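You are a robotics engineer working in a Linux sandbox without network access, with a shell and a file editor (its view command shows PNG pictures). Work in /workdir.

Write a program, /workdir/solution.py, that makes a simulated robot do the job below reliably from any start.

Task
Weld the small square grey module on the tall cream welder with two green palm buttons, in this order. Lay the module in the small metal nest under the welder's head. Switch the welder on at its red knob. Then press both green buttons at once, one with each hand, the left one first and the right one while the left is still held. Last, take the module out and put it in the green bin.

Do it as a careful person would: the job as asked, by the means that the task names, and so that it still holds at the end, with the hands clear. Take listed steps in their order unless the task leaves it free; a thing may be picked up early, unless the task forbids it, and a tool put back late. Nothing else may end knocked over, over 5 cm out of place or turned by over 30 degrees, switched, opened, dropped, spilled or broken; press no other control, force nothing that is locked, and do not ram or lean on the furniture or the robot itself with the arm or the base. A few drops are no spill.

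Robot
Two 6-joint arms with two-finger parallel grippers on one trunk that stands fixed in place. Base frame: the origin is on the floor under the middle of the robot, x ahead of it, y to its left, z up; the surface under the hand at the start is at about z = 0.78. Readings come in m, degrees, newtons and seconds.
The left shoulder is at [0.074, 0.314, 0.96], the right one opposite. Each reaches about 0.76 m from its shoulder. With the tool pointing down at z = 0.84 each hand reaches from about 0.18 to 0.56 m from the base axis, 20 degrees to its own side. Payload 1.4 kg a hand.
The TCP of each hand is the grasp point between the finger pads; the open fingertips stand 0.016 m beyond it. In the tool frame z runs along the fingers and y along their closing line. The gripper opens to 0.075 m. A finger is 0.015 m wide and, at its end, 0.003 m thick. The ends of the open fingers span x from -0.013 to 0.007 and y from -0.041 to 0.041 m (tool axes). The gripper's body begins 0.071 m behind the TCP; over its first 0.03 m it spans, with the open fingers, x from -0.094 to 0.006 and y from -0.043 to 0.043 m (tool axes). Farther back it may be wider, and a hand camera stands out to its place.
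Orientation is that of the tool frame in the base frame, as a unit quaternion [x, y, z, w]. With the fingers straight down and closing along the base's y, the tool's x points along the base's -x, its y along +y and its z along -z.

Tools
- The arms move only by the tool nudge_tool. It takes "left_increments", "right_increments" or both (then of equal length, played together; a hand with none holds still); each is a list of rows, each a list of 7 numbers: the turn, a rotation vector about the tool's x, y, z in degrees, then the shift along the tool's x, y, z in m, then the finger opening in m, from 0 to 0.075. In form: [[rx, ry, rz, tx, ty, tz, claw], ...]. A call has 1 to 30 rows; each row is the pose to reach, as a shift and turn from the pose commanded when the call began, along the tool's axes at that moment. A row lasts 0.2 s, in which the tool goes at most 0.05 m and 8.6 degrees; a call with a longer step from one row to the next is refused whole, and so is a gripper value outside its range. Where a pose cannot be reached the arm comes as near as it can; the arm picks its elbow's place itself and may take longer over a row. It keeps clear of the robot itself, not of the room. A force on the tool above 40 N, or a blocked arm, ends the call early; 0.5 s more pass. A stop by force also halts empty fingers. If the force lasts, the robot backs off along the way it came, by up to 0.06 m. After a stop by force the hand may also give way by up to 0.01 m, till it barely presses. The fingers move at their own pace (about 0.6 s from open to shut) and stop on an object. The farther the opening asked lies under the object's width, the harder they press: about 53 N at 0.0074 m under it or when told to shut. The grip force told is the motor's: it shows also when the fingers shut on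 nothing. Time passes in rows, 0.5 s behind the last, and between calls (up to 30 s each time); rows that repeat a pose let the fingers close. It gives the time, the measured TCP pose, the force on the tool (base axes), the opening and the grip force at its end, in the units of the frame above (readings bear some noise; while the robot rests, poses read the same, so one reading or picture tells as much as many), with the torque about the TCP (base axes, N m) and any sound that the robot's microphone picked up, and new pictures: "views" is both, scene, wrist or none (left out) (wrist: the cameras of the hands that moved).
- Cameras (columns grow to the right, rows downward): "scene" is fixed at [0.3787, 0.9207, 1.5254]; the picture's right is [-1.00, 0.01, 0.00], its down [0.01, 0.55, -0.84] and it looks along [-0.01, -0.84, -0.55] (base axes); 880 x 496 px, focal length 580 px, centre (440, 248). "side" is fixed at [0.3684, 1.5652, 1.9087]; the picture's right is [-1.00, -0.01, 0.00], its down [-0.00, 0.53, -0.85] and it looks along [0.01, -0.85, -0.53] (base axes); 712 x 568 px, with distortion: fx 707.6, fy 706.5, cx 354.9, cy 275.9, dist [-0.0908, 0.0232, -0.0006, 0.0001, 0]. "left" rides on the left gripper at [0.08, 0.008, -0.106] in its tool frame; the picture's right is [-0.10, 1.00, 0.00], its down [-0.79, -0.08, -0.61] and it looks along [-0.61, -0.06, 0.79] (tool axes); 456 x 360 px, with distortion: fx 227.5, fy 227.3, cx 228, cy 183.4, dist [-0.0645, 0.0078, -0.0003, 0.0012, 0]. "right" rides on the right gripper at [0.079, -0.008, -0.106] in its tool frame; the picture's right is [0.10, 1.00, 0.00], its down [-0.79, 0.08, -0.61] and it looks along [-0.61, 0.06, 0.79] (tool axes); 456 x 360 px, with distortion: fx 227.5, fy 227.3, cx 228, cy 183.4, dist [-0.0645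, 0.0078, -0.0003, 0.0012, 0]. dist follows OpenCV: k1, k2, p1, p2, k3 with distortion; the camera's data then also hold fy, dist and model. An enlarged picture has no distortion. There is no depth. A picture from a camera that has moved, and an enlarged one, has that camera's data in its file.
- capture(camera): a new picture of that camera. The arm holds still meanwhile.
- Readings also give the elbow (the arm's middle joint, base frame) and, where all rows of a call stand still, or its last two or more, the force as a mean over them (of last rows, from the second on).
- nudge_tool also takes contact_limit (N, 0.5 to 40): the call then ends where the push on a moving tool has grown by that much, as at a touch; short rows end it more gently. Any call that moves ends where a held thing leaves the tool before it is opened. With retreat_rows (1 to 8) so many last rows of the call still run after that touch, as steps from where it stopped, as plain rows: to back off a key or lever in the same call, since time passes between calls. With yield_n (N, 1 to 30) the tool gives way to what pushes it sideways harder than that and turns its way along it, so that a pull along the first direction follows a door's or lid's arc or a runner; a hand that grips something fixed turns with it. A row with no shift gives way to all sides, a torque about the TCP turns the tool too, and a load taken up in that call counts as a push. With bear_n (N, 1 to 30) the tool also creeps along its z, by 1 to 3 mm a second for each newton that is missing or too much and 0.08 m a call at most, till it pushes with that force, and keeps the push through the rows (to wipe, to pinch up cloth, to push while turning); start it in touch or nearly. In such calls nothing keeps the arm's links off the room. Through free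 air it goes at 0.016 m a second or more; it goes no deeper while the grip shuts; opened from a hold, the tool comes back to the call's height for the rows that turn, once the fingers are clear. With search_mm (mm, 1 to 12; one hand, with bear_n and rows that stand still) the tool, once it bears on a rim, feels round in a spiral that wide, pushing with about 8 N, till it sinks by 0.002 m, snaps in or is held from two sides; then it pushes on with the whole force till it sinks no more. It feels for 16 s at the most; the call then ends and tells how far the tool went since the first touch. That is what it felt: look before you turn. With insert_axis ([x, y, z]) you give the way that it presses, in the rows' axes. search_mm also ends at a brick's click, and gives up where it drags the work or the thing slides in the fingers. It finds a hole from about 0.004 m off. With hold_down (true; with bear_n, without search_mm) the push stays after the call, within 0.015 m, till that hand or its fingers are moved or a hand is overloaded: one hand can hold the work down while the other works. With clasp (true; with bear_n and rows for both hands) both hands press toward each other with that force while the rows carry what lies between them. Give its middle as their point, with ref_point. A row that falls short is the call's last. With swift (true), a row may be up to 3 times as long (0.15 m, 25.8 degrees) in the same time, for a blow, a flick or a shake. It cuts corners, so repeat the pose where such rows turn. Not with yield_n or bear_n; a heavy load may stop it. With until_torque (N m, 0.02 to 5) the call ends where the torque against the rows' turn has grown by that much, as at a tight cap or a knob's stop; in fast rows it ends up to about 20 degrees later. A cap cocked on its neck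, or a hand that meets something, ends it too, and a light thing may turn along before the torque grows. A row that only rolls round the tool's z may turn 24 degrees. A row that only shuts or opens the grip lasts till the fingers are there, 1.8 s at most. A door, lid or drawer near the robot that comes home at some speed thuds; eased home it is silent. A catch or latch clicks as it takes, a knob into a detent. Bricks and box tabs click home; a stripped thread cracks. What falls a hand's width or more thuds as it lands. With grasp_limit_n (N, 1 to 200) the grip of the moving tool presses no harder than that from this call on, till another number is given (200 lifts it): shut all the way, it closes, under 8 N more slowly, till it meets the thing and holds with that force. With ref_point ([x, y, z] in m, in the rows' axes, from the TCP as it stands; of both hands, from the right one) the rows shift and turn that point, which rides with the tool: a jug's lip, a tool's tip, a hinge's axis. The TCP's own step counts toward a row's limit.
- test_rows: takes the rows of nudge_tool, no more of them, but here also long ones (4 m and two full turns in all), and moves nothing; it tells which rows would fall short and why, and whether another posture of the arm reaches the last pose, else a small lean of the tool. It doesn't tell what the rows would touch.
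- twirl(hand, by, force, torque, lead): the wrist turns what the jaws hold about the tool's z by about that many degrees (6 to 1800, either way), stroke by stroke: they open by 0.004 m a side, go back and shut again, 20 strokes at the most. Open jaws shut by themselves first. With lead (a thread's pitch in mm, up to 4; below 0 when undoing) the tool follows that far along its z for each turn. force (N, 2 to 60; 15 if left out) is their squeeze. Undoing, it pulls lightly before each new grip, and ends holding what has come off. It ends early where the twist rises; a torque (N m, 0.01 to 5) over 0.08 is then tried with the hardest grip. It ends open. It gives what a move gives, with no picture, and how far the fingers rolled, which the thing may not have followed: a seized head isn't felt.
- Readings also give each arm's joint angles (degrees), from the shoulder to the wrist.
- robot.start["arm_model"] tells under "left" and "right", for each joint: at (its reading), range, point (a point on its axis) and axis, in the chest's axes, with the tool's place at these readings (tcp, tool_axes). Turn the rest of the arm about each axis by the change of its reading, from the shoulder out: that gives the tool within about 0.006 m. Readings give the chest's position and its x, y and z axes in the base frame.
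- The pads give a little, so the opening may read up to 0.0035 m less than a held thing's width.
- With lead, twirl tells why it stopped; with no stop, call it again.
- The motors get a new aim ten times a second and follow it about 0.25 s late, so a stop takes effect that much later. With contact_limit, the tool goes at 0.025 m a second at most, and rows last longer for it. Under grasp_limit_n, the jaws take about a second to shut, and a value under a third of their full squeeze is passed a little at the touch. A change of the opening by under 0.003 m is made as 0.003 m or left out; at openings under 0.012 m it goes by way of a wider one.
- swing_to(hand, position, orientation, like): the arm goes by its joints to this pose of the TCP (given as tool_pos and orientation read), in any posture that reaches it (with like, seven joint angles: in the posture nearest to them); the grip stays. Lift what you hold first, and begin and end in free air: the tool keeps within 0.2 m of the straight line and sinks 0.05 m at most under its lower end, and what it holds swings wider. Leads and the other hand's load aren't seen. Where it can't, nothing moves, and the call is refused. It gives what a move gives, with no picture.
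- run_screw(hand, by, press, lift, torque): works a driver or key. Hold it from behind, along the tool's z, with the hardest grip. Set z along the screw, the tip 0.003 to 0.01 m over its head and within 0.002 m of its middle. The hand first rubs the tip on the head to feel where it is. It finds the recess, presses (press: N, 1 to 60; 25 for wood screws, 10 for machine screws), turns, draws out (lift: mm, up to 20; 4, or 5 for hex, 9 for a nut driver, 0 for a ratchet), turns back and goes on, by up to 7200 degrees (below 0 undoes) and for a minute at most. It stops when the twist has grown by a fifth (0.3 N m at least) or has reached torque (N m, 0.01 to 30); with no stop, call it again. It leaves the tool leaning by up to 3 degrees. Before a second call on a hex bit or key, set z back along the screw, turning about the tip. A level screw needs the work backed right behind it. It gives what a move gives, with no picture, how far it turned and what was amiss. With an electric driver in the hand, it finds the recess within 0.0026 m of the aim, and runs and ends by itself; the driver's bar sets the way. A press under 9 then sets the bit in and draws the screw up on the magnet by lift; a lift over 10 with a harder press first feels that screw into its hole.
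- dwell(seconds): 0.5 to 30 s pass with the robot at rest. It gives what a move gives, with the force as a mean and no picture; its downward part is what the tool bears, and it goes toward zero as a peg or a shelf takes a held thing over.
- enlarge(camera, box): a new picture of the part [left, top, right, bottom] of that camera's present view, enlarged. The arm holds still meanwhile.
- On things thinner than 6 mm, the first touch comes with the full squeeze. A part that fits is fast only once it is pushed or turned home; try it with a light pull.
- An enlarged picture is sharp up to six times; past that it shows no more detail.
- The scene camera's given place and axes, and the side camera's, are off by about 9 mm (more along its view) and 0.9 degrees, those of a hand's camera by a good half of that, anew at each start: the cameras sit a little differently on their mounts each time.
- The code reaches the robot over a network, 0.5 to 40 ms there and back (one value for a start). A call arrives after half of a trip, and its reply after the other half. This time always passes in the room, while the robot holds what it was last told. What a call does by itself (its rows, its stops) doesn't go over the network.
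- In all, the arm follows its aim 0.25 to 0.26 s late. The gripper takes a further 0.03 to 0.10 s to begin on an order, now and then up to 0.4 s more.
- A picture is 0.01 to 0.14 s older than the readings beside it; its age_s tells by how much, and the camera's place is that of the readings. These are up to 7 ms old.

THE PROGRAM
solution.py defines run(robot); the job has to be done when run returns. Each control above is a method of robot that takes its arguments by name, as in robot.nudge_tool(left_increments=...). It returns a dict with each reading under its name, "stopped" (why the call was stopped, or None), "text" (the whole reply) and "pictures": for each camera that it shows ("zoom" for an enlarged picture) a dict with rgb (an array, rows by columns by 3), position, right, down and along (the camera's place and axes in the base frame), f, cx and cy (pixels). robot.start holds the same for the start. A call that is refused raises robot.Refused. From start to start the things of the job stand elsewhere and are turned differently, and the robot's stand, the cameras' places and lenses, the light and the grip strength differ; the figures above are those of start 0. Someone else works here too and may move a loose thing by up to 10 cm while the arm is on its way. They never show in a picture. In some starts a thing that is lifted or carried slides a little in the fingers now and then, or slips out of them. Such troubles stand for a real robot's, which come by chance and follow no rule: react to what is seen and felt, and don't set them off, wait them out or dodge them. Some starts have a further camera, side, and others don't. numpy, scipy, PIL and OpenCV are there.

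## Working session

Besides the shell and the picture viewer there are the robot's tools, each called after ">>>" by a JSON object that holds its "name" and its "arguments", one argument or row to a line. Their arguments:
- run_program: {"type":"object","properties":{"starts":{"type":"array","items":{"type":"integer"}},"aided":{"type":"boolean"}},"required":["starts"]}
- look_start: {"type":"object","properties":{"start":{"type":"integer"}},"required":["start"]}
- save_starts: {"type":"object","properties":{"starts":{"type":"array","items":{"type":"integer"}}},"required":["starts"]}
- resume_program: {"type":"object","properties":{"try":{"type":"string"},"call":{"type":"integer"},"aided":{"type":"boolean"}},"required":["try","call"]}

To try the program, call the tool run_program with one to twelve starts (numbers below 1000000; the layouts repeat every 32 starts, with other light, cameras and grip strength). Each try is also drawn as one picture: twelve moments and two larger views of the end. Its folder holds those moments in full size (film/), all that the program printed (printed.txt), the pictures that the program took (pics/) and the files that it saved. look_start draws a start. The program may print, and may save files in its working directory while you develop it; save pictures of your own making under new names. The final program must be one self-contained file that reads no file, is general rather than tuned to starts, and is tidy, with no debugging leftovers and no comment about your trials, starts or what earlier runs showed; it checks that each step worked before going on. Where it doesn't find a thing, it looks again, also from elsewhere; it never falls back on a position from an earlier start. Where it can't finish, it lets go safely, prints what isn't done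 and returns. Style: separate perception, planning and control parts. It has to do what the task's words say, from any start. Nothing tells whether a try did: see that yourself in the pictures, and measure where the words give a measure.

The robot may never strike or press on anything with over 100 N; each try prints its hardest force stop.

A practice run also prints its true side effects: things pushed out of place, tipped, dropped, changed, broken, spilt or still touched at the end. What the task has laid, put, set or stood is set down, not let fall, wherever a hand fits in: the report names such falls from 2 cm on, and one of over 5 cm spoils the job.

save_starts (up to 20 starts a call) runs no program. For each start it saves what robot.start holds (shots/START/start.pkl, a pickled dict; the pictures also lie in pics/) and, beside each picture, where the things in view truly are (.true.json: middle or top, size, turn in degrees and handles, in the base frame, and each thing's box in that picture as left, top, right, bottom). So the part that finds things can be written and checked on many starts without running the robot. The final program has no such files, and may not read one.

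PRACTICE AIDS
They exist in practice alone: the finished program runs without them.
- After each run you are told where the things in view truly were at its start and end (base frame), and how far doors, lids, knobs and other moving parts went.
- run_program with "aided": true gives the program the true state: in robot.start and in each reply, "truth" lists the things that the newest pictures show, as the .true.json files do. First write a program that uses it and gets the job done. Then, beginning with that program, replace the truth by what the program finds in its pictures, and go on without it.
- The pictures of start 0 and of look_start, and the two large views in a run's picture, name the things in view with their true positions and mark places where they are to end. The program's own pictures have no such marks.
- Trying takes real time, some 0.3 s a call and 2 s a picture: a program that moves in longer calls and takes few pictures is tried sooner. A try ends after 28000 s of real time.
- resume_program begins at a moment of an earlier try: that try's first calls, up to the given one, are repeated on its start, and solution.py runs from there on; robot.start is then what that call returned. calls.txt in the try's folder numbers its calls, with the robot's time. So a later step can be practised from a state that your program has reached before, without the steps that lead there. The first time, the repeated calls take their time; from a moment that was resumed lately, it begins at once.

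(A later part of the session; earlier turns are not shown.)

```bash
cd /workdir && cat src/e_kin.py src/f_plan.py
```

```text
# ---------------------------------------------------------------- planning: what the arms can reach

LIMIT_MARGIN = np.radians(4)
ELBOW, STRAIGHT_ELBOW, LEAST_ELBOW = 2, np.radians(15), np.radians(28)


class Kinematics:
    """An arm's joints, from the robot's own model of them. The methods take stacks of poses or of angles."""

    def __init__(self, model, chest):
        self.used = [index for index, axis in enumerate(model["axis"]) if np.any(axis)]
        self.rest = np.radians(model["at"])[self.used]
        self.low, self.high = np.radians(model["range"])[self.used].T
        self.low[ELBOW] = STRAIGHT_ELBOW
        self.points = apply(chest, np.array(model["point"])[self.used])
        axes = np.array(model["axis"])[self.used] @ chest[:3, :3].T
        self.axes = axes / np.linalg.norm(axes, axis=1, keepdims=True)
        self.tool = chest @ frame(model["tcp"], Rotation.from_matrix(np.transpose(model["tool_axes"])).as_matrix())

    def forward(self, joints):
        """The tool's positions, rotations and Jacobians, and the places of the joints."""
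        turn, shift, axes, origins = np.tile(np.eye(3), (len(joints), 1, 1)), np.zeros((len(joints), 3)), [], []
        for point, axis, angle in zip(self.points, self.axes, (joints - self.rest).T):
            axes.append(turn @ axis)
            origins.append(turn @ point + shift)
            turn = turn @ Rotation.from_rotvec(np.outer(angle, axis)).as_matrix()
            shift = origins[-1] - turn @ point
        position = turn @ self.tool[:3, 3] + shift
        columns = [np.c_[np.cross(axis, position - origin), axis] for axis, origin in zip(axes, origins)]
        return position, turn @ self.tool[:3, :3], np.stack(columns, -1), np.stack(origins, 1)

    def solve(self, poses):
        """The joint angles that come nearest to the poses, and by how much they miss."""
        poses = np.asarray(poses)
        joints = np.tile(self.rest, (len(poses), 1))
        scale = np.repeat([1.0, 0.2], 3)
        for _ in range(30):
            position, rotation, jacobian, _ = self.forward(joints)
            miss = np.c_[poses[:, :3, 3] - position, rotvec(poses[:, :3, :3] @ rotation.transpose(0, 2, 1))] * scale
            if np.abs(miss).max() < 1e-5:
                break
            slope = jacobian.transpose(0, 2, 1) * scale
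            step = np.linalg.solve(slope @ slope.transpose(0, 2, 1) + 5e-5 * np.eye(6), slope @ miss[..., None])[..., 0]
            step /= np.maximum(1, np.abs(step).max(axis=1, keepdims=True) / 0.35)
            joints = np.clip(joints + step, self.low, self.high)
        return joints, np.linalg.norm(miss, axis=1)

    def posture(self, poses):
        """The angle that the tightest joint has to spare (-1 out of reach), and balls that cover wrist and forearm."""
        joints, miss = self.solve(poses)
        spare = np.minimum(joints - self.low, self.high - joints).min(axis=1) - LIMIT_MARGIN
        slack = np.where(miss < 0.001, np.minimum(spare, joints[:, ELBOW] - LEAST_ELBOW), -1.0)
        elbow, *wrist = self.forward(joints)[3][:, ELBOW:].transpose(1, 0, 2)
        return slack, np.stack([*wrist, *(wrist[0] + part * (elbow - wrist[0]) for part in (0.25, 0.5, 0.75))], 1)


class Calibration:
    """How a hand's true pose differs from its reading: a shift in the base frame and a turn in the tool's.

    The difference changes with the posture, so it is blended from the nearest places where it was seen.
    """

    def __init__(self):
        self.samples = []

    @staticmethod
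    def _distance(first, second):
        return np.linalg.norm(first[:3, 3] - second[:3, 3]) + 0.1 * np.linalg.norm(first[:3, :3] - second[:3, :3])

    def add(self, read, true):
        self.samples = [sample for sample in self.samples if self._distance(sample[0], true) > 0.06]
        self.samples.append((true, np.r_[true[:3, 3] - read[:3, 3], rotvec(read[:3, :3].T @ true[:3, :3])]))

    def _error(self, pose):
        if not self.samples:
            return np.zeros(6)
        weights = [(self._distance(place, pose) + 0.02) ** -4 for place, _ in self.samples]
        return np.average([error for _, error in self.samples], axis=0, weights=weights)

    def doubt(self, pose):
        """The standard deviations of the true pose, in metres and radians."""
        if not self.samples:
            return np.repeat([0.02, np.radians(4)], 3)
        far = min(1.0, min(self._distance(place, pose) for place, _ in self.samples) / 0.25)
        return np.repeat([0.002 + 0.002 * far, np.radians(0.5 + 0.7 * far)], 3)

    def true(self, read):
        pose = read
        for _ in range(3):
            error = self._error(pose)
            pose = frame(read[:3, 3] + error[:3], read[:3, :3] @ rot(error[3:]))
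        return pose

    def read(self, true):
        error = self._error(true)
        return frame(true[:3, 3] - error[:3], true[:3, :3] @ rot(-error[3:]))


# ---------------------------------------------------------------- planning: room, routes and grips

ARM_RADIUS = 0.05
AMPLE_ROOM, LEAST_ROOM = 0.02, 0.003
AMPLE_SLACK = np.radians(12)
RELEASE_OPENING = 0.064
TIP_GAP, NEST_TIP_GAP = 0.005, 0.0075
NEST_TILT, NEST_SETBACKS = 66.5, (0.017, 0.022, 0.027)
FREE_TILTS = (25.0, 31.0, 36.0, 40.0, 44.0, 49.0, 52.0)
STAGE_X, PORCH_X = -0.133, -0.115
BIN_DOUBT = 0.15
REGRASP_COST = 0.3
KNOB_OPENING, KNOB_HOVER = 0.04, 0.06
BUTTON_HOVER = 0.03


def skin(solids, spacing=0.01):
    """Points that cover the surfaces of convex solids."""
    points = []
    for corners in solids:
        for triangle in corners[ConvexHull(corners).simplices]:
            count = int(np.ptp(triangle, axis=0).max() / (0.6 * spacing)) + 1
            mixes = [(a, b, count - a - b) for a in range(count + 1) for b in range(count + 1 - a)]
            points.append(np.array(mixes) @ triangle / count)
    points = np.vstack(points)
    return np.vstack([*solids, points[np.unique(np.rint(points / spacing), axis=0, return_index=True)[1]]])


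@functools.cache
def hand_skin(width):
    return skin([*gripper_solids(width), *camera_solids()])


def box_distance(points, pose, boxes, resting):
    """How far points are from boxes at pose. Resting points may come down onto a box as near as they like."""
    local = apply(inverse(pose), points).astype(np.float32)
    nearest = np.full(points.shape[:-1], np.inf, np.float32)
    for low, high in np.sort(np.float32(boxes), axis=2).transpose(0, 2, 1):
        gaps = np.maximum(np.maximum(low - local, local - high), 0)
        squares = np.einsum("...i,...i->...", gaps, gaps)
        nearest = np.minimum(nearest, np.where(resting & (local[..., 2] > high[2] - 0.001), np.inf, squares))
    return np.sqrt(nearest)


class Scene:
    """What is known about the workplace."""

    def __init__(self, hands, welder):
        self.hands, self.welder = hands, welder
        self.module = self.bin = self.edge = None
        self.knob = 0.0
        self.fallen = self.ever_fallen = self.face_down = False
        self.clutter = np.zeros(grid(*TABLE_PATCH, 0, CELL).shape[:2], bool)

    def local(self, pose):
        return inverse(self.welder) @ pose

    def nearer_hand(self, place):
        """The hand on this place's side of the welder; the left one looks after what is in front of it."""
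        return self.hands["left" if apply(inverse(self.welder), place)[1] > -0.12 else "right"]

    def note_table(self, edge, seen, odd):
        if self.edge is None:
            self.edge = edge
        cells = grid(*TABLE_PATCH, 0, CELL)
        self.clutter = np.where(seen, odd, self.clutter) & (cells[..., 0] > self.table_box()[0][0] + 0.02)
        if self.bin is not None:
            self.clutter &= np.any(np.abs(apply(inverse(self.local(self.bin)), cells)[..., :2]) > BIN_HALF, axis=-1)

    def table_box(self):
        front = TABLE_PATCH[0][0] if self.edge is None else self.edge
        return (front, 1.0), (-2.0, 2.0), (-0.2, -NEST_HEIGHT)

    def clutter_distance(self, points):
        """Clutter is only judged by colour, so it is shunned but never rules a move out."""
        local = apply(inverse(self.welder), points)
        cells = (local[..., :2] - [TABLE_PATCH[0][0], TABLE_PATCH[1][0]]) / CELL
        flat = cv2.distanceTransform((~self.clutter).astype(np.uint8), cv2.DIST_L2, 3) * CELL
        beside = map_coordinates(flat, np.moveaxis(cells, -1, 0), order=0, mode="nearest")
        return np.maximum(np.hypot(beside, np.maximum(local[..., 2] + NEST_HEIGHT - CLUTTER_TOP, 0)), LEAST_ROOM)

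    def room(self, hand, poses, width, grip=None, working=False):
        """For each pose of a hand its distance from all else, and the slack of its joints.

        grip is that of a carried module. A working hand may have its fingertips at a surface or round the module.
        """
        poses = np.asarray(poses)
        slack, balls = hand.arm.posture([hand.calibration.read(pose) for pose in poses])
        distance, reached = np.zeros(len(poses)), slack > -1
        shape = hand_skin(round(width, 3))
        if grip is not None:
            shape = np.vstack([shape, apply(inverse(grip), skin([module_solid()]))])
        points = np.concatenate([shape @ poses[:, :3, :3].transpose(0, 2, 1) + poses[:, None, :3, 3], balls], 1)[reached]
        resting = np.r_[shape[:, 2] > -0.025, np.zeros(balls.shape[1], bool)] & working
        radii = np.r_[np.zeros(len(shape)), np.full(balls.shape[1], ARM_RADIUS)]
        things = [(self.welder, [*welder_boxes(), self.table_box()]), (self.bin, bin_boxes())]
        things += [(other.pose, HAND_BOXES) for other in self.hands.values() if other is not hand and not working]
        if not working and grip is None:
            things.append((self.module, [((-MODULE_HALF, MODULE_HALF),) * 2 + ((0, MODULE_TOP),)]))
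        gaps = [box_distance(points, pose, boxes, resting) for pose, boxes in things if pose is not None]
        distance[reached] = (np.minimum(np.min(gaps, axis=0), self.clutter_distance(points)) - radii).min(axis=1)
        return distance, slack

    def cost(self, hand, ways, width, grip=None, working=True):
        """Rates ways, each a few poses that a hand passes: 0 with room and reach to spare, inf if impossible."""
        distance, slack = (values.reshape(len(ways), -1).min(axis=1)
                           for values in self.room(hand, np.concatenate(ways), width, grip, working))
        cost = 4 * np.maximum(1 - distance / AMPLE_ROOM, 0) ** 2 + np.maximum(1 - slack / AMPLE_SLACK, 0) ** 2
        return np.where((distance >= LEAST_ROOM) & (slack >= 0), cost, np.inf)

    def from_bin(self, points):
        """How far points are from the ground that the bin stands on, seen from above."""
        if self.bin is None:
            return np.full(len(points), np.inf)
        return np.linalg.norm(np.maximum(np.abs(apply(inverse(self.bin), points)[:, :2]) - BIN_HALF, 0), axis=1)

    def exposure(self, hand, corners):
        """How far a hand goes low beside the bin, which may have been moved, or carries the module over the welder."""
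        points = np.array(in_steps([hand.pose, *corners], 0.01, 90))[:, :3, 3]
        exposed = (self.from_bin(points) < BIN_DOUBT) & (points[:, 2] < TABLE_Z + BIN_TOP + 0.03)
        if hand.grip is not None:
            local = apply(inverse(self.welder), points)
            exposed |= (local[:, 0] > PORCH_X) & (np.abs(local[:, 1]) < BASE_BOX[1][1] + MODULE_HALF)
        return np.linalg.norm(np.diff(points[:, :2], axis=0), axis=1) @ exposed[1:]

    def route(self, hand, goal):
        """Corners of a free way to goal, as little exposed, as low and as direct as there is room for.

        The way should keep as much room as there is at its ends, and gain some if there is hardly any.
        """
        ends = [self.local(hand.pose), self.local(goal)]
        width = hand.opening if hand.grip is None else 2 * MODULE_HALF
        at_ends = self.room(hand, [hand.pose, goal], width, hand.grip)[0]
        fronts = (np.inf, STAGE_X - 0.01) if hand.grip is not None else (np.inf, -0.16, -0.26)
        routes = [[goal]]
        for rise, front in itertools.product((0, 0.02, 0.05, 0.09, 0.15), fronts):
            height = max(end[2, 3] for end in ends) + rise
            over = [frame([min(end[0, 3], front), end[1, 3], height], end[:3, :3]) for end in ends]
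            routes.append([self.welder @ over[0], self.welder @ over[1], goal])
        best = (-np.inf, None)
        for corners in sorted(routes, key=lambda corners: self.exposure(hand, corners) // 0.03):
            poses = np.array(in_steps([hand.pose, *corners], 0.015, 6.0))
            distance, slack = self.room(hand, poses, width, hand.grip)
            from_ends = np.linalg.norm(poses[:, None, :3, 3] - [hand.pose[:3, 3], goal[:3, 3]], axis=-1)
            wanted = np.clip((at_ends + 0.2 * from_ends).min(axis=1), 0, np.clip(at_ends.min(), 0.01, AMPLE_ROOM))
            spare = (distance - wanted).min() + 0.002
            if slack.min() > -1 and spare >= 0:
                return corners
            if slack.min() > -1 and spare > best[0] and np.all(distance[wanted > 0.004] > 0):
                best = (spare, corners)
        return best[1]

    def heading(self, hand, place):
        """The yaw in which a hand's arm points at a place."""
        way = place - hand.arm.points[0]
        return np.degrees(np.arctan2(way[1], way[0]))

    def solids(self):
        """The welder and the bin as convex solids in the base frame."""
        things = [(self.welder, welder_boxes()), (self.bin, bin_boxes())]
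        return [apply(pose, box(*sides)) for pose, boxes in things if pose is not None for sides in boxes]

    def viewpoints(self, hand, place, distance):
        """Different poses from which a hand's camera has a place in the clear ahead of the fingertips, best first."""
        yaw = 0.5 * self.heading(hand, place)
        choices = list(itertools.product((1.0, 1.4, 2.0), (5, 18, 30, 42), (0, -20, 20, -40, 40)))
        poses = [tool_frame(place, yaw + turn, tilt) @ frame((0, 0, -distance * far)) for far, tilt, turn in choices]
        costs = np.abs(np.subtract(choices, (1, 28, 0))) @ [0.6, 0.01, 0.005]
        costs += self.cost(hand, [[pose] for pose in poses], hand.opening, working=False)
        marks = place + box((-MODULE_HALF, 0, MODULE_HALF), (-MODULE_HALF, MODULE_HALF), (0.005, MODULE_TOP))
        planes = [planes_of(solid) for solid in self.solids()]
        costs += [3 * hidden_by((pose @ hand.mount)[:3, 3], marks, planes).mean() for pose in poses]
        chosen = []
        for index in np.argsort(costs):
            if np.isfinite(costs[index]) and all(gap_between(poses[index], other)[0] > 0.07 for other in chosen):
                chosen.append(poses[index])
        return chosen

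    def approach(self, spot, grip):
        """The poses by which a hand comes down to the module at spot, the last one being the grip."""
        pose = spot @ grip
        if self.on_welder(spot):
            lifted = shifted(pose, [0, 0, 0.016])
            back = max(self.local(spot)[0, 3] - PORCH_X, 0.05)
            return [shifted(lifted, -back * spot[:3, 0]), lifted, pose]
        height = BIN_TOP + 0.018 if self.in_bin(spot) else 0.036
        return [shifted(pose, [0, 0, height * part]) for part in (1, 0)]

    def laid(self, pose):
        """The module's pose if it lies flat on whatever is under this pose."""
        x, y = self.local(pose)[:2, 3]
        tops = [zs[1] for xs, ys, zs in (BASE_BOX, NEST_BOX) if xs[0] < x < xs[1] and ys[0] < y < ys[1]]
        flat = upright(apply(self.welder, [x, y, max(tops, default=-NEST_HEIGHT)]), yaw_of(pose))
        return shifted(flat, [0, 0, BIN_FLOOR_Z * self.in_bin(flat)])

    def on_welder(self, spot):
        return self.local(spot)[2, 3] + NEST_HEIGHT > BASE_HEIGHT / 2

    def in_bin(self, spot):
        if self.bin is None:
            return False
        inside = (inverse(self.bin) @ spot)[:3, 3]
        return bool(np.all(np.abs(inside[:2]) < BIN_FLOOR) and inside[2] < BIN_TOP / 2)

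    def in_nest(self, spot, tolerance):
        local = self.local(spot)
        return bool(np.all(np.abs(local[:3, 3]) < (tolerance, tolerance, 0.01)) and abs(wrap(yaw_of(local), 90)) < 6)


def grip_at(tilt, setback, gap):
    """The tool's pose in the module's frame, with the fingertips just clear of what the module lies on."""
    lean = np.radians(tilt)
    return tool_frame([-setback, 0, 0.016 * np.cos(lean) + 0.006 * np.sin(lean) + gap], 0, tilt)


NEST_GRIPS = [grip_at(NEST_TILT, setback, NEST_TIP_GAP) for setback in NEST_SETBACKS]
FREE_GRIPS = [grip_at(tilt, 0.008 * np.sin(np.radians(tilt)), TIP_GAP) for tilt in FREE_TILTS]


def quarter_turns(spot):
    """The module's frame as seen from each side that faces the robot more or less."""
    turns = [spot @ upright((0, 0, 0), 90 * quarter) for quarter in range(4)]
    return [turn for turn in turns if abs(yaw_of(turn)) < 80]


def bin_spots(scene):
    """Places for the module on the bin's floor."""
    places = itertools.product(np.arange(-0.045, 0.046, 0.009), (0, -0.012, 0.012, -0.024, 0.024), (BIN_FLOOR_Z,))
    yaws = wrap(yaw_of(scene.bin) + np.arange(0, 180, 15), 180)
    return [upright(apply(scene.bin, place), yaw) for place in places for yaw in yaws if abs(yaw) < 50]


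def stage_spots(scene):
    """Places on the table in front of the welder where the module can be set down to change grip or hand."""
    return [scene.welder @ upright((STAGE_X, y, -NEST_HEIGHT), yaw)
            for y in np.arange(-0.24, 0.25, 0.04) for yaw in (0, -15, 15)]


def crowding_costs(scene, spots):
    """The module is better set down well away from the bin."""
    return 4 * np.maximum(1 - scene.from_bin(np.array(spots)[:, :3, 3]) / BIN_DOUBT, 0) ** 2


@dataclass
class Transfer:
    """One pick and place of the module; source and target are its frames as the hand sees them."""
    hand: object
    grip: np.ndarray
    source: np.ndarray
    target: np.ndarray
    cost: float


def taking_costs(scene, hand, grip, spots):
    return scene.cost(hand, [scene.approach(spot, grip) for spot in spots], WIDE_OPEN)


def putting_costs(scene, hand, grip, spots):
    return scene.cost(hand, [scene.approach(spot, grip) for spot in spots], RELEASE_OPENING, grip)


def carrying_costs(spot, others):
    return np.array([REGRASP_COST + 2 * gap_between(spot, other)[0] for other in others])


def best_transfer(scene, hand, grip, targets, costs):
    """The cheapest transfer with this hand and grip, given what it costs to end at each of the targets."""
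    sources = quarter_turns(scene.module)
    taking = taking_costs(scene, hand, grip, sources)
    costs = costs + carrying_costs(scene.module, targets) + grip_cost(grip)
    return Transfer(hand, grip, sources[np.argmin(taking)], targets[np.argmin(costs)], taking.min() + costs.min())


def tilt_of(pose):
    return np.degrees(np.arccos(-pose[2, 2]))


def grip_cost(grip):
    """Upright grips are preferred, as they keep the camera off the table, and those near the module's middle."""
    return 0.7 * (1 + grip[2, 2]) + 200 * max(-grip[0, 3] - NEST_SETBACKS[0], 0)


def plan_transfer(scene, targets, grips):
    """The next transfer that takes the module to one of the targets, straight or by way of the table."""
    stages, transfers = stage_spots(scene), []
    onward = np.full(len(stages), np.inf)
    for hand, grip in itertools.product(scene.hands.values(), grips):
        putting = putting_costs(scene, hand, grip, targets)
        if np.isfinite(putting.min()):
            transfers.append(best_transfer(scene, hand, grip, targets, putting))
            rest = 1.5 * carrying_costs(targets[np.argmin(putting)], stages) + putting.min() + grip_cost(grip)
            onward = np.minimum(onward, taking_costs(scene, hand, grip, stages) + rest)
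    onward += crowding_costs(scene, stages)
    first_grips = NEST_GRIPS if scene.on_welder(scene.module) else FREE_GRIPS
    for hand, grip in itertools.product(scene.hands.values(), first_grips):
        transfers.append(best_transfer(scene, hand, grip, stages, putting_costs(scene, hand, grip, stages) + onward))
    best = min(transfers, key=lambda transfer: transfer.cost)
    return best if np.isfinite(best.cost) else None


def plan_putting(scene, hand, spots, costs=0.0):
    """Those of the spots where a hand can set down the module that it holds, best first."""
    costs = costs + putting_costs(scene, hand, hand.grip, spots) + carrying_costs(hand.pose, spots)
    return [spots[index] for index in np.argsort(costs) if np.isfinite(costs[index])]


def plan_parking(scene, hand):
    spots = stage_spots(scene)
    return plan_putting(scene, hand, spots, crowding_costs(scene, spots))


def plan_turn(scene):
    """The hand that reaches the knob best, and its pose with the fingers round the knob's bar."""
    start, end = (scene.welder @ tool_frame(KNOB, 0, 90, roll) for roll in (0, KNOB_ON))
    poses = [pose @ frame((0, 0, -back)) for pose in (start, end) for back in (0, KNOB_HOVER)]
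    return max(scene.hands.values(), key=lambda hand: scene.room(hand, poses, KNOB_OPENING)[1].min()), start


def plan_press(scene, hand):
    """The pose in which a hand's shut fingertips touch the top of its button, or None."""
    top = apply(scene.welder, BUTTONS[hand.side])
    choices = list(itertools.product(range(20, 81, 6), (0, -12, 12, -24, 24)))
    poses = [tool_frame(top, scene.heading(hand, top) + turn, tilt) @ frame(-FINGERTIP) for tilt, turn in choices]
    costs = scene.cost(hand, [[shifted(pose, [0, 0, BUTTON_HOVER]), pose] for pose in poses], 0.0)
    costs += np.abs(choices) @ [0.006, 0.002]
    return poses[np.argmin(costs)] if np.isfinite(costs.min()) else None
```

```bash
cd /workdir && cat src/g_hand.py src/h_look.py
```

```text
# ---------------------------------------------------------------- control: one hand

JOINT_LAG = np.radians([0.2, 0.56, 0.4, 0.32, 0.25, 0.25])
JOINT_AT_GOAL = np.radians(0.1)
ROW_METRES, ROW_DEGREES, MOST_ROWS = 0.045, 8.0, 30
LOAD_SAG, PUSH_STEP, FEEL_STAGE = 0.004, 0.012, 0.028
HELD_WIDTHS = (0.046, 0.055)
FAST, SLOW, CREEP = (0.03, 6.0), (0.01, 3.0), (0.003, 1.0)


class Trouble(Exception):
    """A step that didn't work out; the text says how."""


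class Hand:
    """One arm with its gripper and camera. All poses given and returned are true ones, not readings."""

    def __init__(self, robot, side):
        self.robot, self.side = robot, side
        self.outward = 1 if side == "left" else -1
        start = robot.start
        chest = frame(start["chest position"], np.transpose(start["chest axes"]))
        self.arm = Kinematics(start["arm_model"][side], chest)
        self.calibration = Calibration()
        self.note(start)
        self.aim, self.opening = self.read, WIDE_OPEN
        self.mount = inverse(self.read) @ View(start["pictures"][side]).pose
        self.grip = None

    def note(self, reply):
        self.read = frame(reply[f"{self.side}_tool_pos"],
                          Rotation.from_quat(reply[f"{self.side}_orientation"]).as_matrix())
        self.width = reply[f"{self.side}_grip_width"]
        self.heard = " ".join(line for line in reply.get("text", "").splitlines() if line.startswith("heard:"))

    @property
    def pose(self):
        return self.calibration.true(self.read)

    def holds(self):
        return HELD_WIDTHS[0] < self.width < HELD_WIDTHS[1]

    def carrying(self):
        return self.grip is not None and self.holds()

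    def wait(self, seconds):
        """Let time pass; tells what was heard."""
        self.note(self.robot.dwell(seconds=seconds))
        return self.heard

    def look(self, points=None):
        """A picture from the hand's camera, with the given points enlarged if there are any."""
        self.wait(0.5)
        views, camera = [View(self.robot.capture(camera=self.side)["pictures"][self.side])], self.pose @ self.mount
        if points is not None:
            pixels = views[0].project(apply(inverse(camera), points))
            corners = np.clip([pixels.min(axis=0) - 10, pixels.max(axis=0) + 10], 0, views[0].size - 1).astype(int)
            if np.all(corners[1] - corners[0] > 20):
                reply = self.robot.enlarge(camera=self.side, box=corners.ravel().tolist())
                views.append(View(reply["pictures"]["zoom"]))
        sight = Sight(views, camera, blockers_of(gripper_solids(self.width), inverse(self.mount), 0.0015))
        return sight if self.grip is None else sight.without([module_solid()], self.pose @ inverse(self.grip), 0.005)

    def led(self, reads, leads):
        """The commands that run ahead of these readings by these joint angles."""
        ahead = (self.arm.forward(self.arm.solve(reads)[0])[2] @ np.array(leads)[..., None])[..., 0]
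        return [frame(read[:3, 3] + step[:3], rot(step[3:]) @ read[:3, :3]) for read, step in zip(reads, ahead)]

    def aims_for(self, poses):
        """Commands that lead each joint by as much as its friction holds it back, and where each last turned round."""
        reads = [self.calibration.read(pose) for pose in poses]
        aim, passed, *path = self.arm.solve([self.aim, self.read, *reads])[0]
        leads, turned = [np.clip(aim - passed, -3 * JOINT_LAG, 3 * JOINT_LAG)], passed
        for angles in path:
            moves = np.abs(angles - passed) > JOINT_AT_GOAL
            leads.append(np.where(moves, np.sign(angles - passed) * JOINT_LAG, leads[-1]))
            turned = np.where(leads[-1] * leads[-2] < 0, passed, turned)
            passed = np.where(moves, angles, passed)
        return self.led(reads, leads[1:]), leads[-1], turned

    def anchor(self, lead, turned):
        """Commands count from the last one, so after a free move take that to lie nearer to where friction puts it."""
        (aim, now), miss = self.arm.solve([self.aim, self.read])
        if miss.max() < 0.001:
            dragged = np.sign(lead) * (now - turned) > JOINT_AT_GOAL
            likely = np.where(dragged, lead, np.clip(aim - now, -JOINT_LAG, JOINT_LAG))
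            self.aim = self.led([self.read], [(likely + aim - now) / 2])[0]

    def rows(self, aims):
        steps = [untwist(inverse(self.aim) @ aim) for aim in aims]
        return [[*np.degrees(step[3:]).tolist(), *step[:3].tolist(), self.opening] for step in steps]

    def follow(self, reply, aims):
        """Keep track of the command; a stop sets it to the measured pose."""
        self.note(reply)
        self.aim = self.read if reply["stopped"] else aims[-1]

    def play(self, aims, **options):
        """Send the aims; returns why the robot stopped early, or None."""
        aims = in_steps([self.aim, *aims], ROW_METRES, ROW_DEGREES)
        for first in range(0, len(aims), MOST_ROWS):
            batch = aims[first:first + MOST_ROWS]
            reply = self.robot.nudge_tool(**{f"{self.side}_increments": self.rows(batch)}, **options)
            self.follow(reply, batch)
            if self.grip is not None and self.opening == 0 and not self.holds():
                raise Trouble("the module slipped out of the fingers")
            if reply["stopped"]:
                return reply["stopped"]
        return None

    def move(self, corners, pace=FAST):
        """Go through free air along straight lines, easing into the end."""
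        path = [self.pose, *in_steps([self.pose, *corners], *pace)]
        aims, lead, turned = self.aims_for(path[1:-1] + in_steps(path[-2:], *SLOW))
        if self.play(aims) or gap_between(self.pose, corners[-1])[0] > (0.03 if pace == FAST else 0.016):
            raise Trouble(f"the {self.side} hand was held up on its way")
        self.anchor(lead, turned)

    def reach(self, corners, metres=0.002):
        """Move slowly, then correct the command till the readings say that the hand is at the last corner."""
        self.move(corners, SLOW)
        for _ in range(4):
            if np.any(np.greater(gap_between(self.pose, corners[-1]), (metres, 1.2))):
                self.correct(corners[-1])
        if gap_between(self.pose, corners[-1])[0] > metres + 0.006:
            raise Trouble(f"the {self.side} hand was held up on its way")

    def correct(self, pose):
        """Move the command by what the hand misses, and take up most of the play of joints that have to turn round."""
        read = self.calibration.read(pose)
        aim, now, goal = self.arm.solve([self.aim, self.read, read])[0]
        way = np.sign(goal - now) * (np.abs(goal - now) > JOINT_AT_GOAL)
        kick = way * np.clip(0.5 * JOINT_LAG - way * (aim - now), 0, 1.5 * JOINT_LAG)
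        self.play(in_steps([self.aim, *self.led([read @ inverse(self.read) @ self.aim], [kick])], 0.005, 1.5))

    def feel(self, pose):
        """Creep towards pose, in stages so short that the soft arm can't push hard; tells how far short it stays."""
        way = pose[:3, 3] - self.pose[:3, 3]
        way /= np.linalg.norm(way)
        for stage in in_steps([self.pose, pose], FEEL_STAGE, 10):
            stopped = self.play(self.aims_for(in_steps([self.pose, stage], *CREEP))[0])
            if stopped or (stage[:3, 3] - self.pose[:3, 3]) @ way > 0.008:
                break
        return (pose[:3, 3] - self.pose[:3, 3]) @ way

    def relax(self):
        """Stop pushing on what the hand touches."""
        aim, now = self.arm.solve([self.aim, self.read])[0]
        self.play(self.led([self.read], [np.clip(aim - now, -0.3 * JOINT_LAG, 0.3 * JOINT_LAG)]))

    def roll(self, degrees):
        """Turn the wrist about the fingers' axis, and on by as much as the readings say that it fell short."""
        start, left = self.read, degrees
        for _ in range(3):
            if abs(left) >= 3:
                self.play(in_steps([self.aim, self.aim @ upright((0, 0, 0), left)], ROW_METRES, 5.0))
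                left = degrees - yaw_of(inverse(start) @ self.read)

    def push_down(self, pose):
        """Push a step harder on what lies at pose, keeping over it."""
        aside = pose[:2, 3] - self.pose[:2, 3]
        return self.play(in_steps([self.aim, shifted(self.aim, [*0.5 * aside, -PUSH_STEP])], *CREEP))

    def set_opening(self, opening, **options):
        self.opening = float(opening)
        self.play([self.aim] * 3, **options)

    def carry(self, grip):
        """Note that the module is now held with this grip, or with None that it isn't; its weight lowers the arm."""
        sag = LOAD_SAG * ((grip is not None) - (self.grip is not None))
        self.aim, self.grip = shifted(self.aim, [0, 0, -sag]), grip


# ---------------------------------------------------------------- control: going to look

GOOD_FIT, SURE_FIT = 0.5, 0.62
NEAR, FAR = 0.11, 0.22
LOOKOUTS = ((-0.07, 0.2), (-0.17, 0.03), (-0.07, 0.42), (-0.02, -0.36), (-0.13, -0.15))


def go(scene, hand, goal):
    """Take a hand to goal by a free way."""
    corners = scene.route(hand, goal)
    if corners is None:
        raise Trouble(f"the {hand.side} hand has no free way")
    hand.move(corners)


def rest(scene, hands):
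    """Draw hands back from the work."""
    for hand in hands:
        goal = tool_frame([0.3, 0.4 * hand.outward, TABLE_Z + 0.22], 0, 15)
        if gap_between(hand.pose, goal)[0] > 0.04:
            go(scene, hand, goal)


def make_room(scene, hand):
    rest(scene, [other for other in scene.hands.values() if other is not hand])


def visit(scene, hand, poses):
    """Go in turn to each of the poses that the hand has a free way to."""
    for pose in poses:
        make_room(scene, hand)
        corners = scene.route(hand, pose)
        if corners is not None:
            hand.move(corners)
            yield pose


def calibrate_camera(scene, hand):
    """Find how the camera sits on the hand from where it sees the fingers against the table."""
    places = ((0.3, 0), (0.36, 25), (0.22, -10))
    poses = [scene.welder @ tool_frame([-0.22, hand.outward * y, 0.13], hand.outward * yaw, 10) for y, yaw in places]
    for _ in visit(scene, hand, poses):
        sight = hand.look(apply(hand.pose, box((-0.03, 0.015), (-0.06, 0.06), (0.0, 0.016))))
        fit = fit_near(finger_parts(hand.width), Sight(sight.views, sight.camera), hand.pose,
                       np.repeat([0.006, 0.008], 3), pivot=hand.mount, search=5)
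        if fit.support > GOOD_FIT:
            hand.mount = inverse(fit.pose) @ sight.camera
            return
    print(f"The {hand.side} fingers weren't made out; going by the camera's given place.")


def fit_welder(scene, hand, sight, search):
    if scene.module is not None and hand.grip is None:
        sight = sight.without([module_solid()], scene.module, 0.006)
    parts = welder_parts(scene.knob, from_low=scene.local(sight.camera)[2, 3] < 0.08)
    fit = fit_near(parts, sight, scene.welder, hand.calibration.doubt(hand.pose), scene.local(hand.pose), search)
    return fit if fit.support > GOOD_FIT and fit.count >= 30 else None


def register(scene, hand, sight, search=2.5):
    """Correct a hand's calibration, and the sight, by where the welder shows; tells whether it did show."""
    fit = fit_welder(scene, hand, sight, search)
    if fit is not None:
        hand.calibration.add(hand.read, scene.welder @ inverse(fit.pose) @ hand.pose)
        sight.camera = hand.pose @ hand.mount
    return fit is not None


def face_welder(scene, hand):
    """Bring a hand before the welder and tie its readings to it; the first hand also settles where the welder is."""
    places = ((-0.2, 0.1, 0.2, -20, 38), (-0.23, 0.0, 0.17, 0, 42), (-0.24, 0.2, 0.22, -35, 35))
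    poses = [scene.welder @ tool_frame([x, hand.outward * y, z], hand.outward * yaw, tilt)
             for x, y, z, yaw, tilt in places]
    for _ in visit(scene, hand, poses):
        sight = hand.look()
        fit = fit_welder(scene, hand, sight, 12)
        if fit is None:
            continue
        if not any(other.calibration.samples for other in scene.hands.values()):
            turn = yaw_of(fit.pose) if abs(yaw_of(fit.pose)) > 10 else 0.0
            scene.welder = upright([*fit.pose[:2, 3], TABLE_Z + NEST_HEIGHT], turn)
        hand.calibration.add(hand.read, scene.welder @ inverse(fit.pose) @ hand.pose)
        register(scene, hand, hand.look(apply(scene.welder, box((-0.07, 0.04), (-0.135, 0.135), (-0.01, 0.01)))))
        return True
    return False


def find_welder(robot, hands):
    """The scene round the welder, with both hands tied to it."""
    for hand in hands.values():
        hand.move([shifted(hand.pose, [-0.03, 0, 0.08])])
    pictures = robot.start["pictures"]
    fixed = [name for name in pictures if name not in hands]
    for attempt in range(3):
        sights = [Sight([View(pictures[name])], View(pictures[name]).pose) for name in fixed]
        sights += [hand.look() for hand in hands.values() if attempt]
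        doubts = [1.5] * len(fixed) + [6.0] * len(hands)
        for welder in spot_welder(sights, doubts)[max(0, attempt - 1):][:1]:
            scene = Scene(hands, welder)
            for hand in hands.values():
                hand.calibration = Calibration()
            for hand in hands.values():
                calibrate_camera(scene, hand)
                if not face_welder(scene, hand):
                    break
            else:
                return scene
            rest(scene, hands.values())
        pictures = {name: robot.capture(camera=name)["pictures"][name] for name in fixed}
    raise Trouble("the welder wasn't found")


def fit_module(scene, sight, guess, turns, search=0.0):
    """The module's pose near guess, trying it turned by each of turns; None if it doesn't show there."""
    guesses = [guess @ upright((0, 0, 0), turn) for turn in turns]
    parts, sight = module_parts(), sight.without(scene.solids(), np.eye(4), -0.002)
    for face_down in (False, True) if scene.ever_fallen else (False,):
        fit = fit_lying(parts[:2] if face_down else parts, sight, guesses, search)
        level = gap_between(fit.pose, scene.laid(fit.pose))[0] < 0.012
        if fit.support > SURE_FIT and fit.count >= 45 and level and shows_label(sight, fit.pose) != face_down:
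            scene.face_down = face_down
            return fit.pose
    return None


def survey(scene, hand):
    """Look at the table from where the hand is, and note what shows of its edge, bin, module and clutter.

    Returns the places where the bin may be, if it is still unknown and didn't show well enough.
    """
    sight = hand.look()
    register(scene, hand, sight)
    table = sight.without([box(*sides) for sides in welder_boxes()], scene.welder, 0.004)
    glimpses = spot_bin(table, scene.welder) if scene.bin is None else []
    for place in glimpses:
        if scene.bin is None:
            scene.bin = fit_bin(table, upright(place, 0), np.arange(0, 180, 7.5))
    for height in (0, BASE_HEIGHT, NEST_HEIGHT):
        for place in spot_module(sight, scene.welder, height, scene.ever_fallen):
            guess = scene.laid(upright(place, 0))
            if scene.module is None and abs(guess[2, 3] - place[2]) < 0.006:
                found = fit_module(scene, sight, guess, range(0, 180, 30))
                scene.module = None if found is None else scene.laid(found)
    if scene.bin is not None:
        table = table.without([slab(*BIN_HALF, 0.01, (0, BIN_TOP))], scene.bin, 0.012)
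    if scene.module is not None:
        table = table.without([module_solid()], scene.module, 0.012)
    scene.note_table(*map_table(table, scene.welder))
    return glimpses if scene.bin is None else []


def survey_at(scene, place, attempt):
    """Survey a place with the nearer hand, from another side at each attempt."""
    hand = scene.nearer_hand(place)
    for _ in visit(scene, hand, scene.viewpoints(hand, place, FAR)[attempt:attempt + 1]):
        return survey(scene, hand)
    return []


def search(scene, first=()):
    """Look round till the module, the bin and the table's edge are known, beginning at the places first."""
    places = [*first, *(apply(scene.welder, [x, y, -NEST_HEIGHT]) for x, y in LOOKOUTS)]
    for attempt, place in itertools.product(range(3), places):
        for glimpse in survey_at(scene, place, attempt)[:1]:
            survey_at(scene, glimpse, attempt)
        missing = [name for name in ("module", "bin", "edge") if getattr(scene, name) is None]
        if not missing:
            return
    raise Trouble(f"the {' and the '.join(missing)} couldn't be found")


def measure_module(scene, hand):
    """Note exactly where the module lies, as seen from where the hand is; tells whether it showed."""
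    sight = hand.look(apply(scene.module, box((-0.045, 0.045), (-0.045, 0.045), (0, MODULE_TOP))))
    tied = register(scene, hand, sight)
    found = fit_module(scene, sight, scene.module, (0, 90), search=3)
    if found is None:
        return False
    scene.module = scene.laid(found)
    if not (tied and scene.on_welder(found)):
        hand.calibration.add(hand.read, shifted(hand.pose, scene.module[:3, 3] - found[:3, 3]))
    return True


def find_bin_again(scene, hand):
    """Note where the bin stands now, as seen from where the hand is or else from farther back."""
    for back in (0, 0.05, 0.05):
        if back:
            go(scene, hand, shifted(hand.pose, [-back, 0, back]))
        found = fit_bin(hand.look(), scene.bin, np.arange(-15, 16, 7.5) if not back else np.arange(0, 180, 7.5))
        if found is not None:
            scene.bin = found
            return
    raise Trouble("the bin isn't where it was")


def search_anew(scene):
    """Forget where the loose things are and find them again, beginning where they were."""
    places = [pose[:3, 3] for pose in (scene.module, scene.bin) if pose is not None]
    scene.module = scene.bin = None
    search(scene, places)


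def inspect_module(scene, hand=None):
    """Check from close by that the module is where it should be, and search for it if it isn't."""
    for _ in range(2):
        hand = hand or scene.nearer_hand(scene.module[:3, 3])
        for _ in visit(scene, hand, scene.viewpoints(hand, scene.module[:3, 3], NEAR)[:2]):
            if measure_module(scene, hand):
                return
        search_anew(scene)
        hand = None
```

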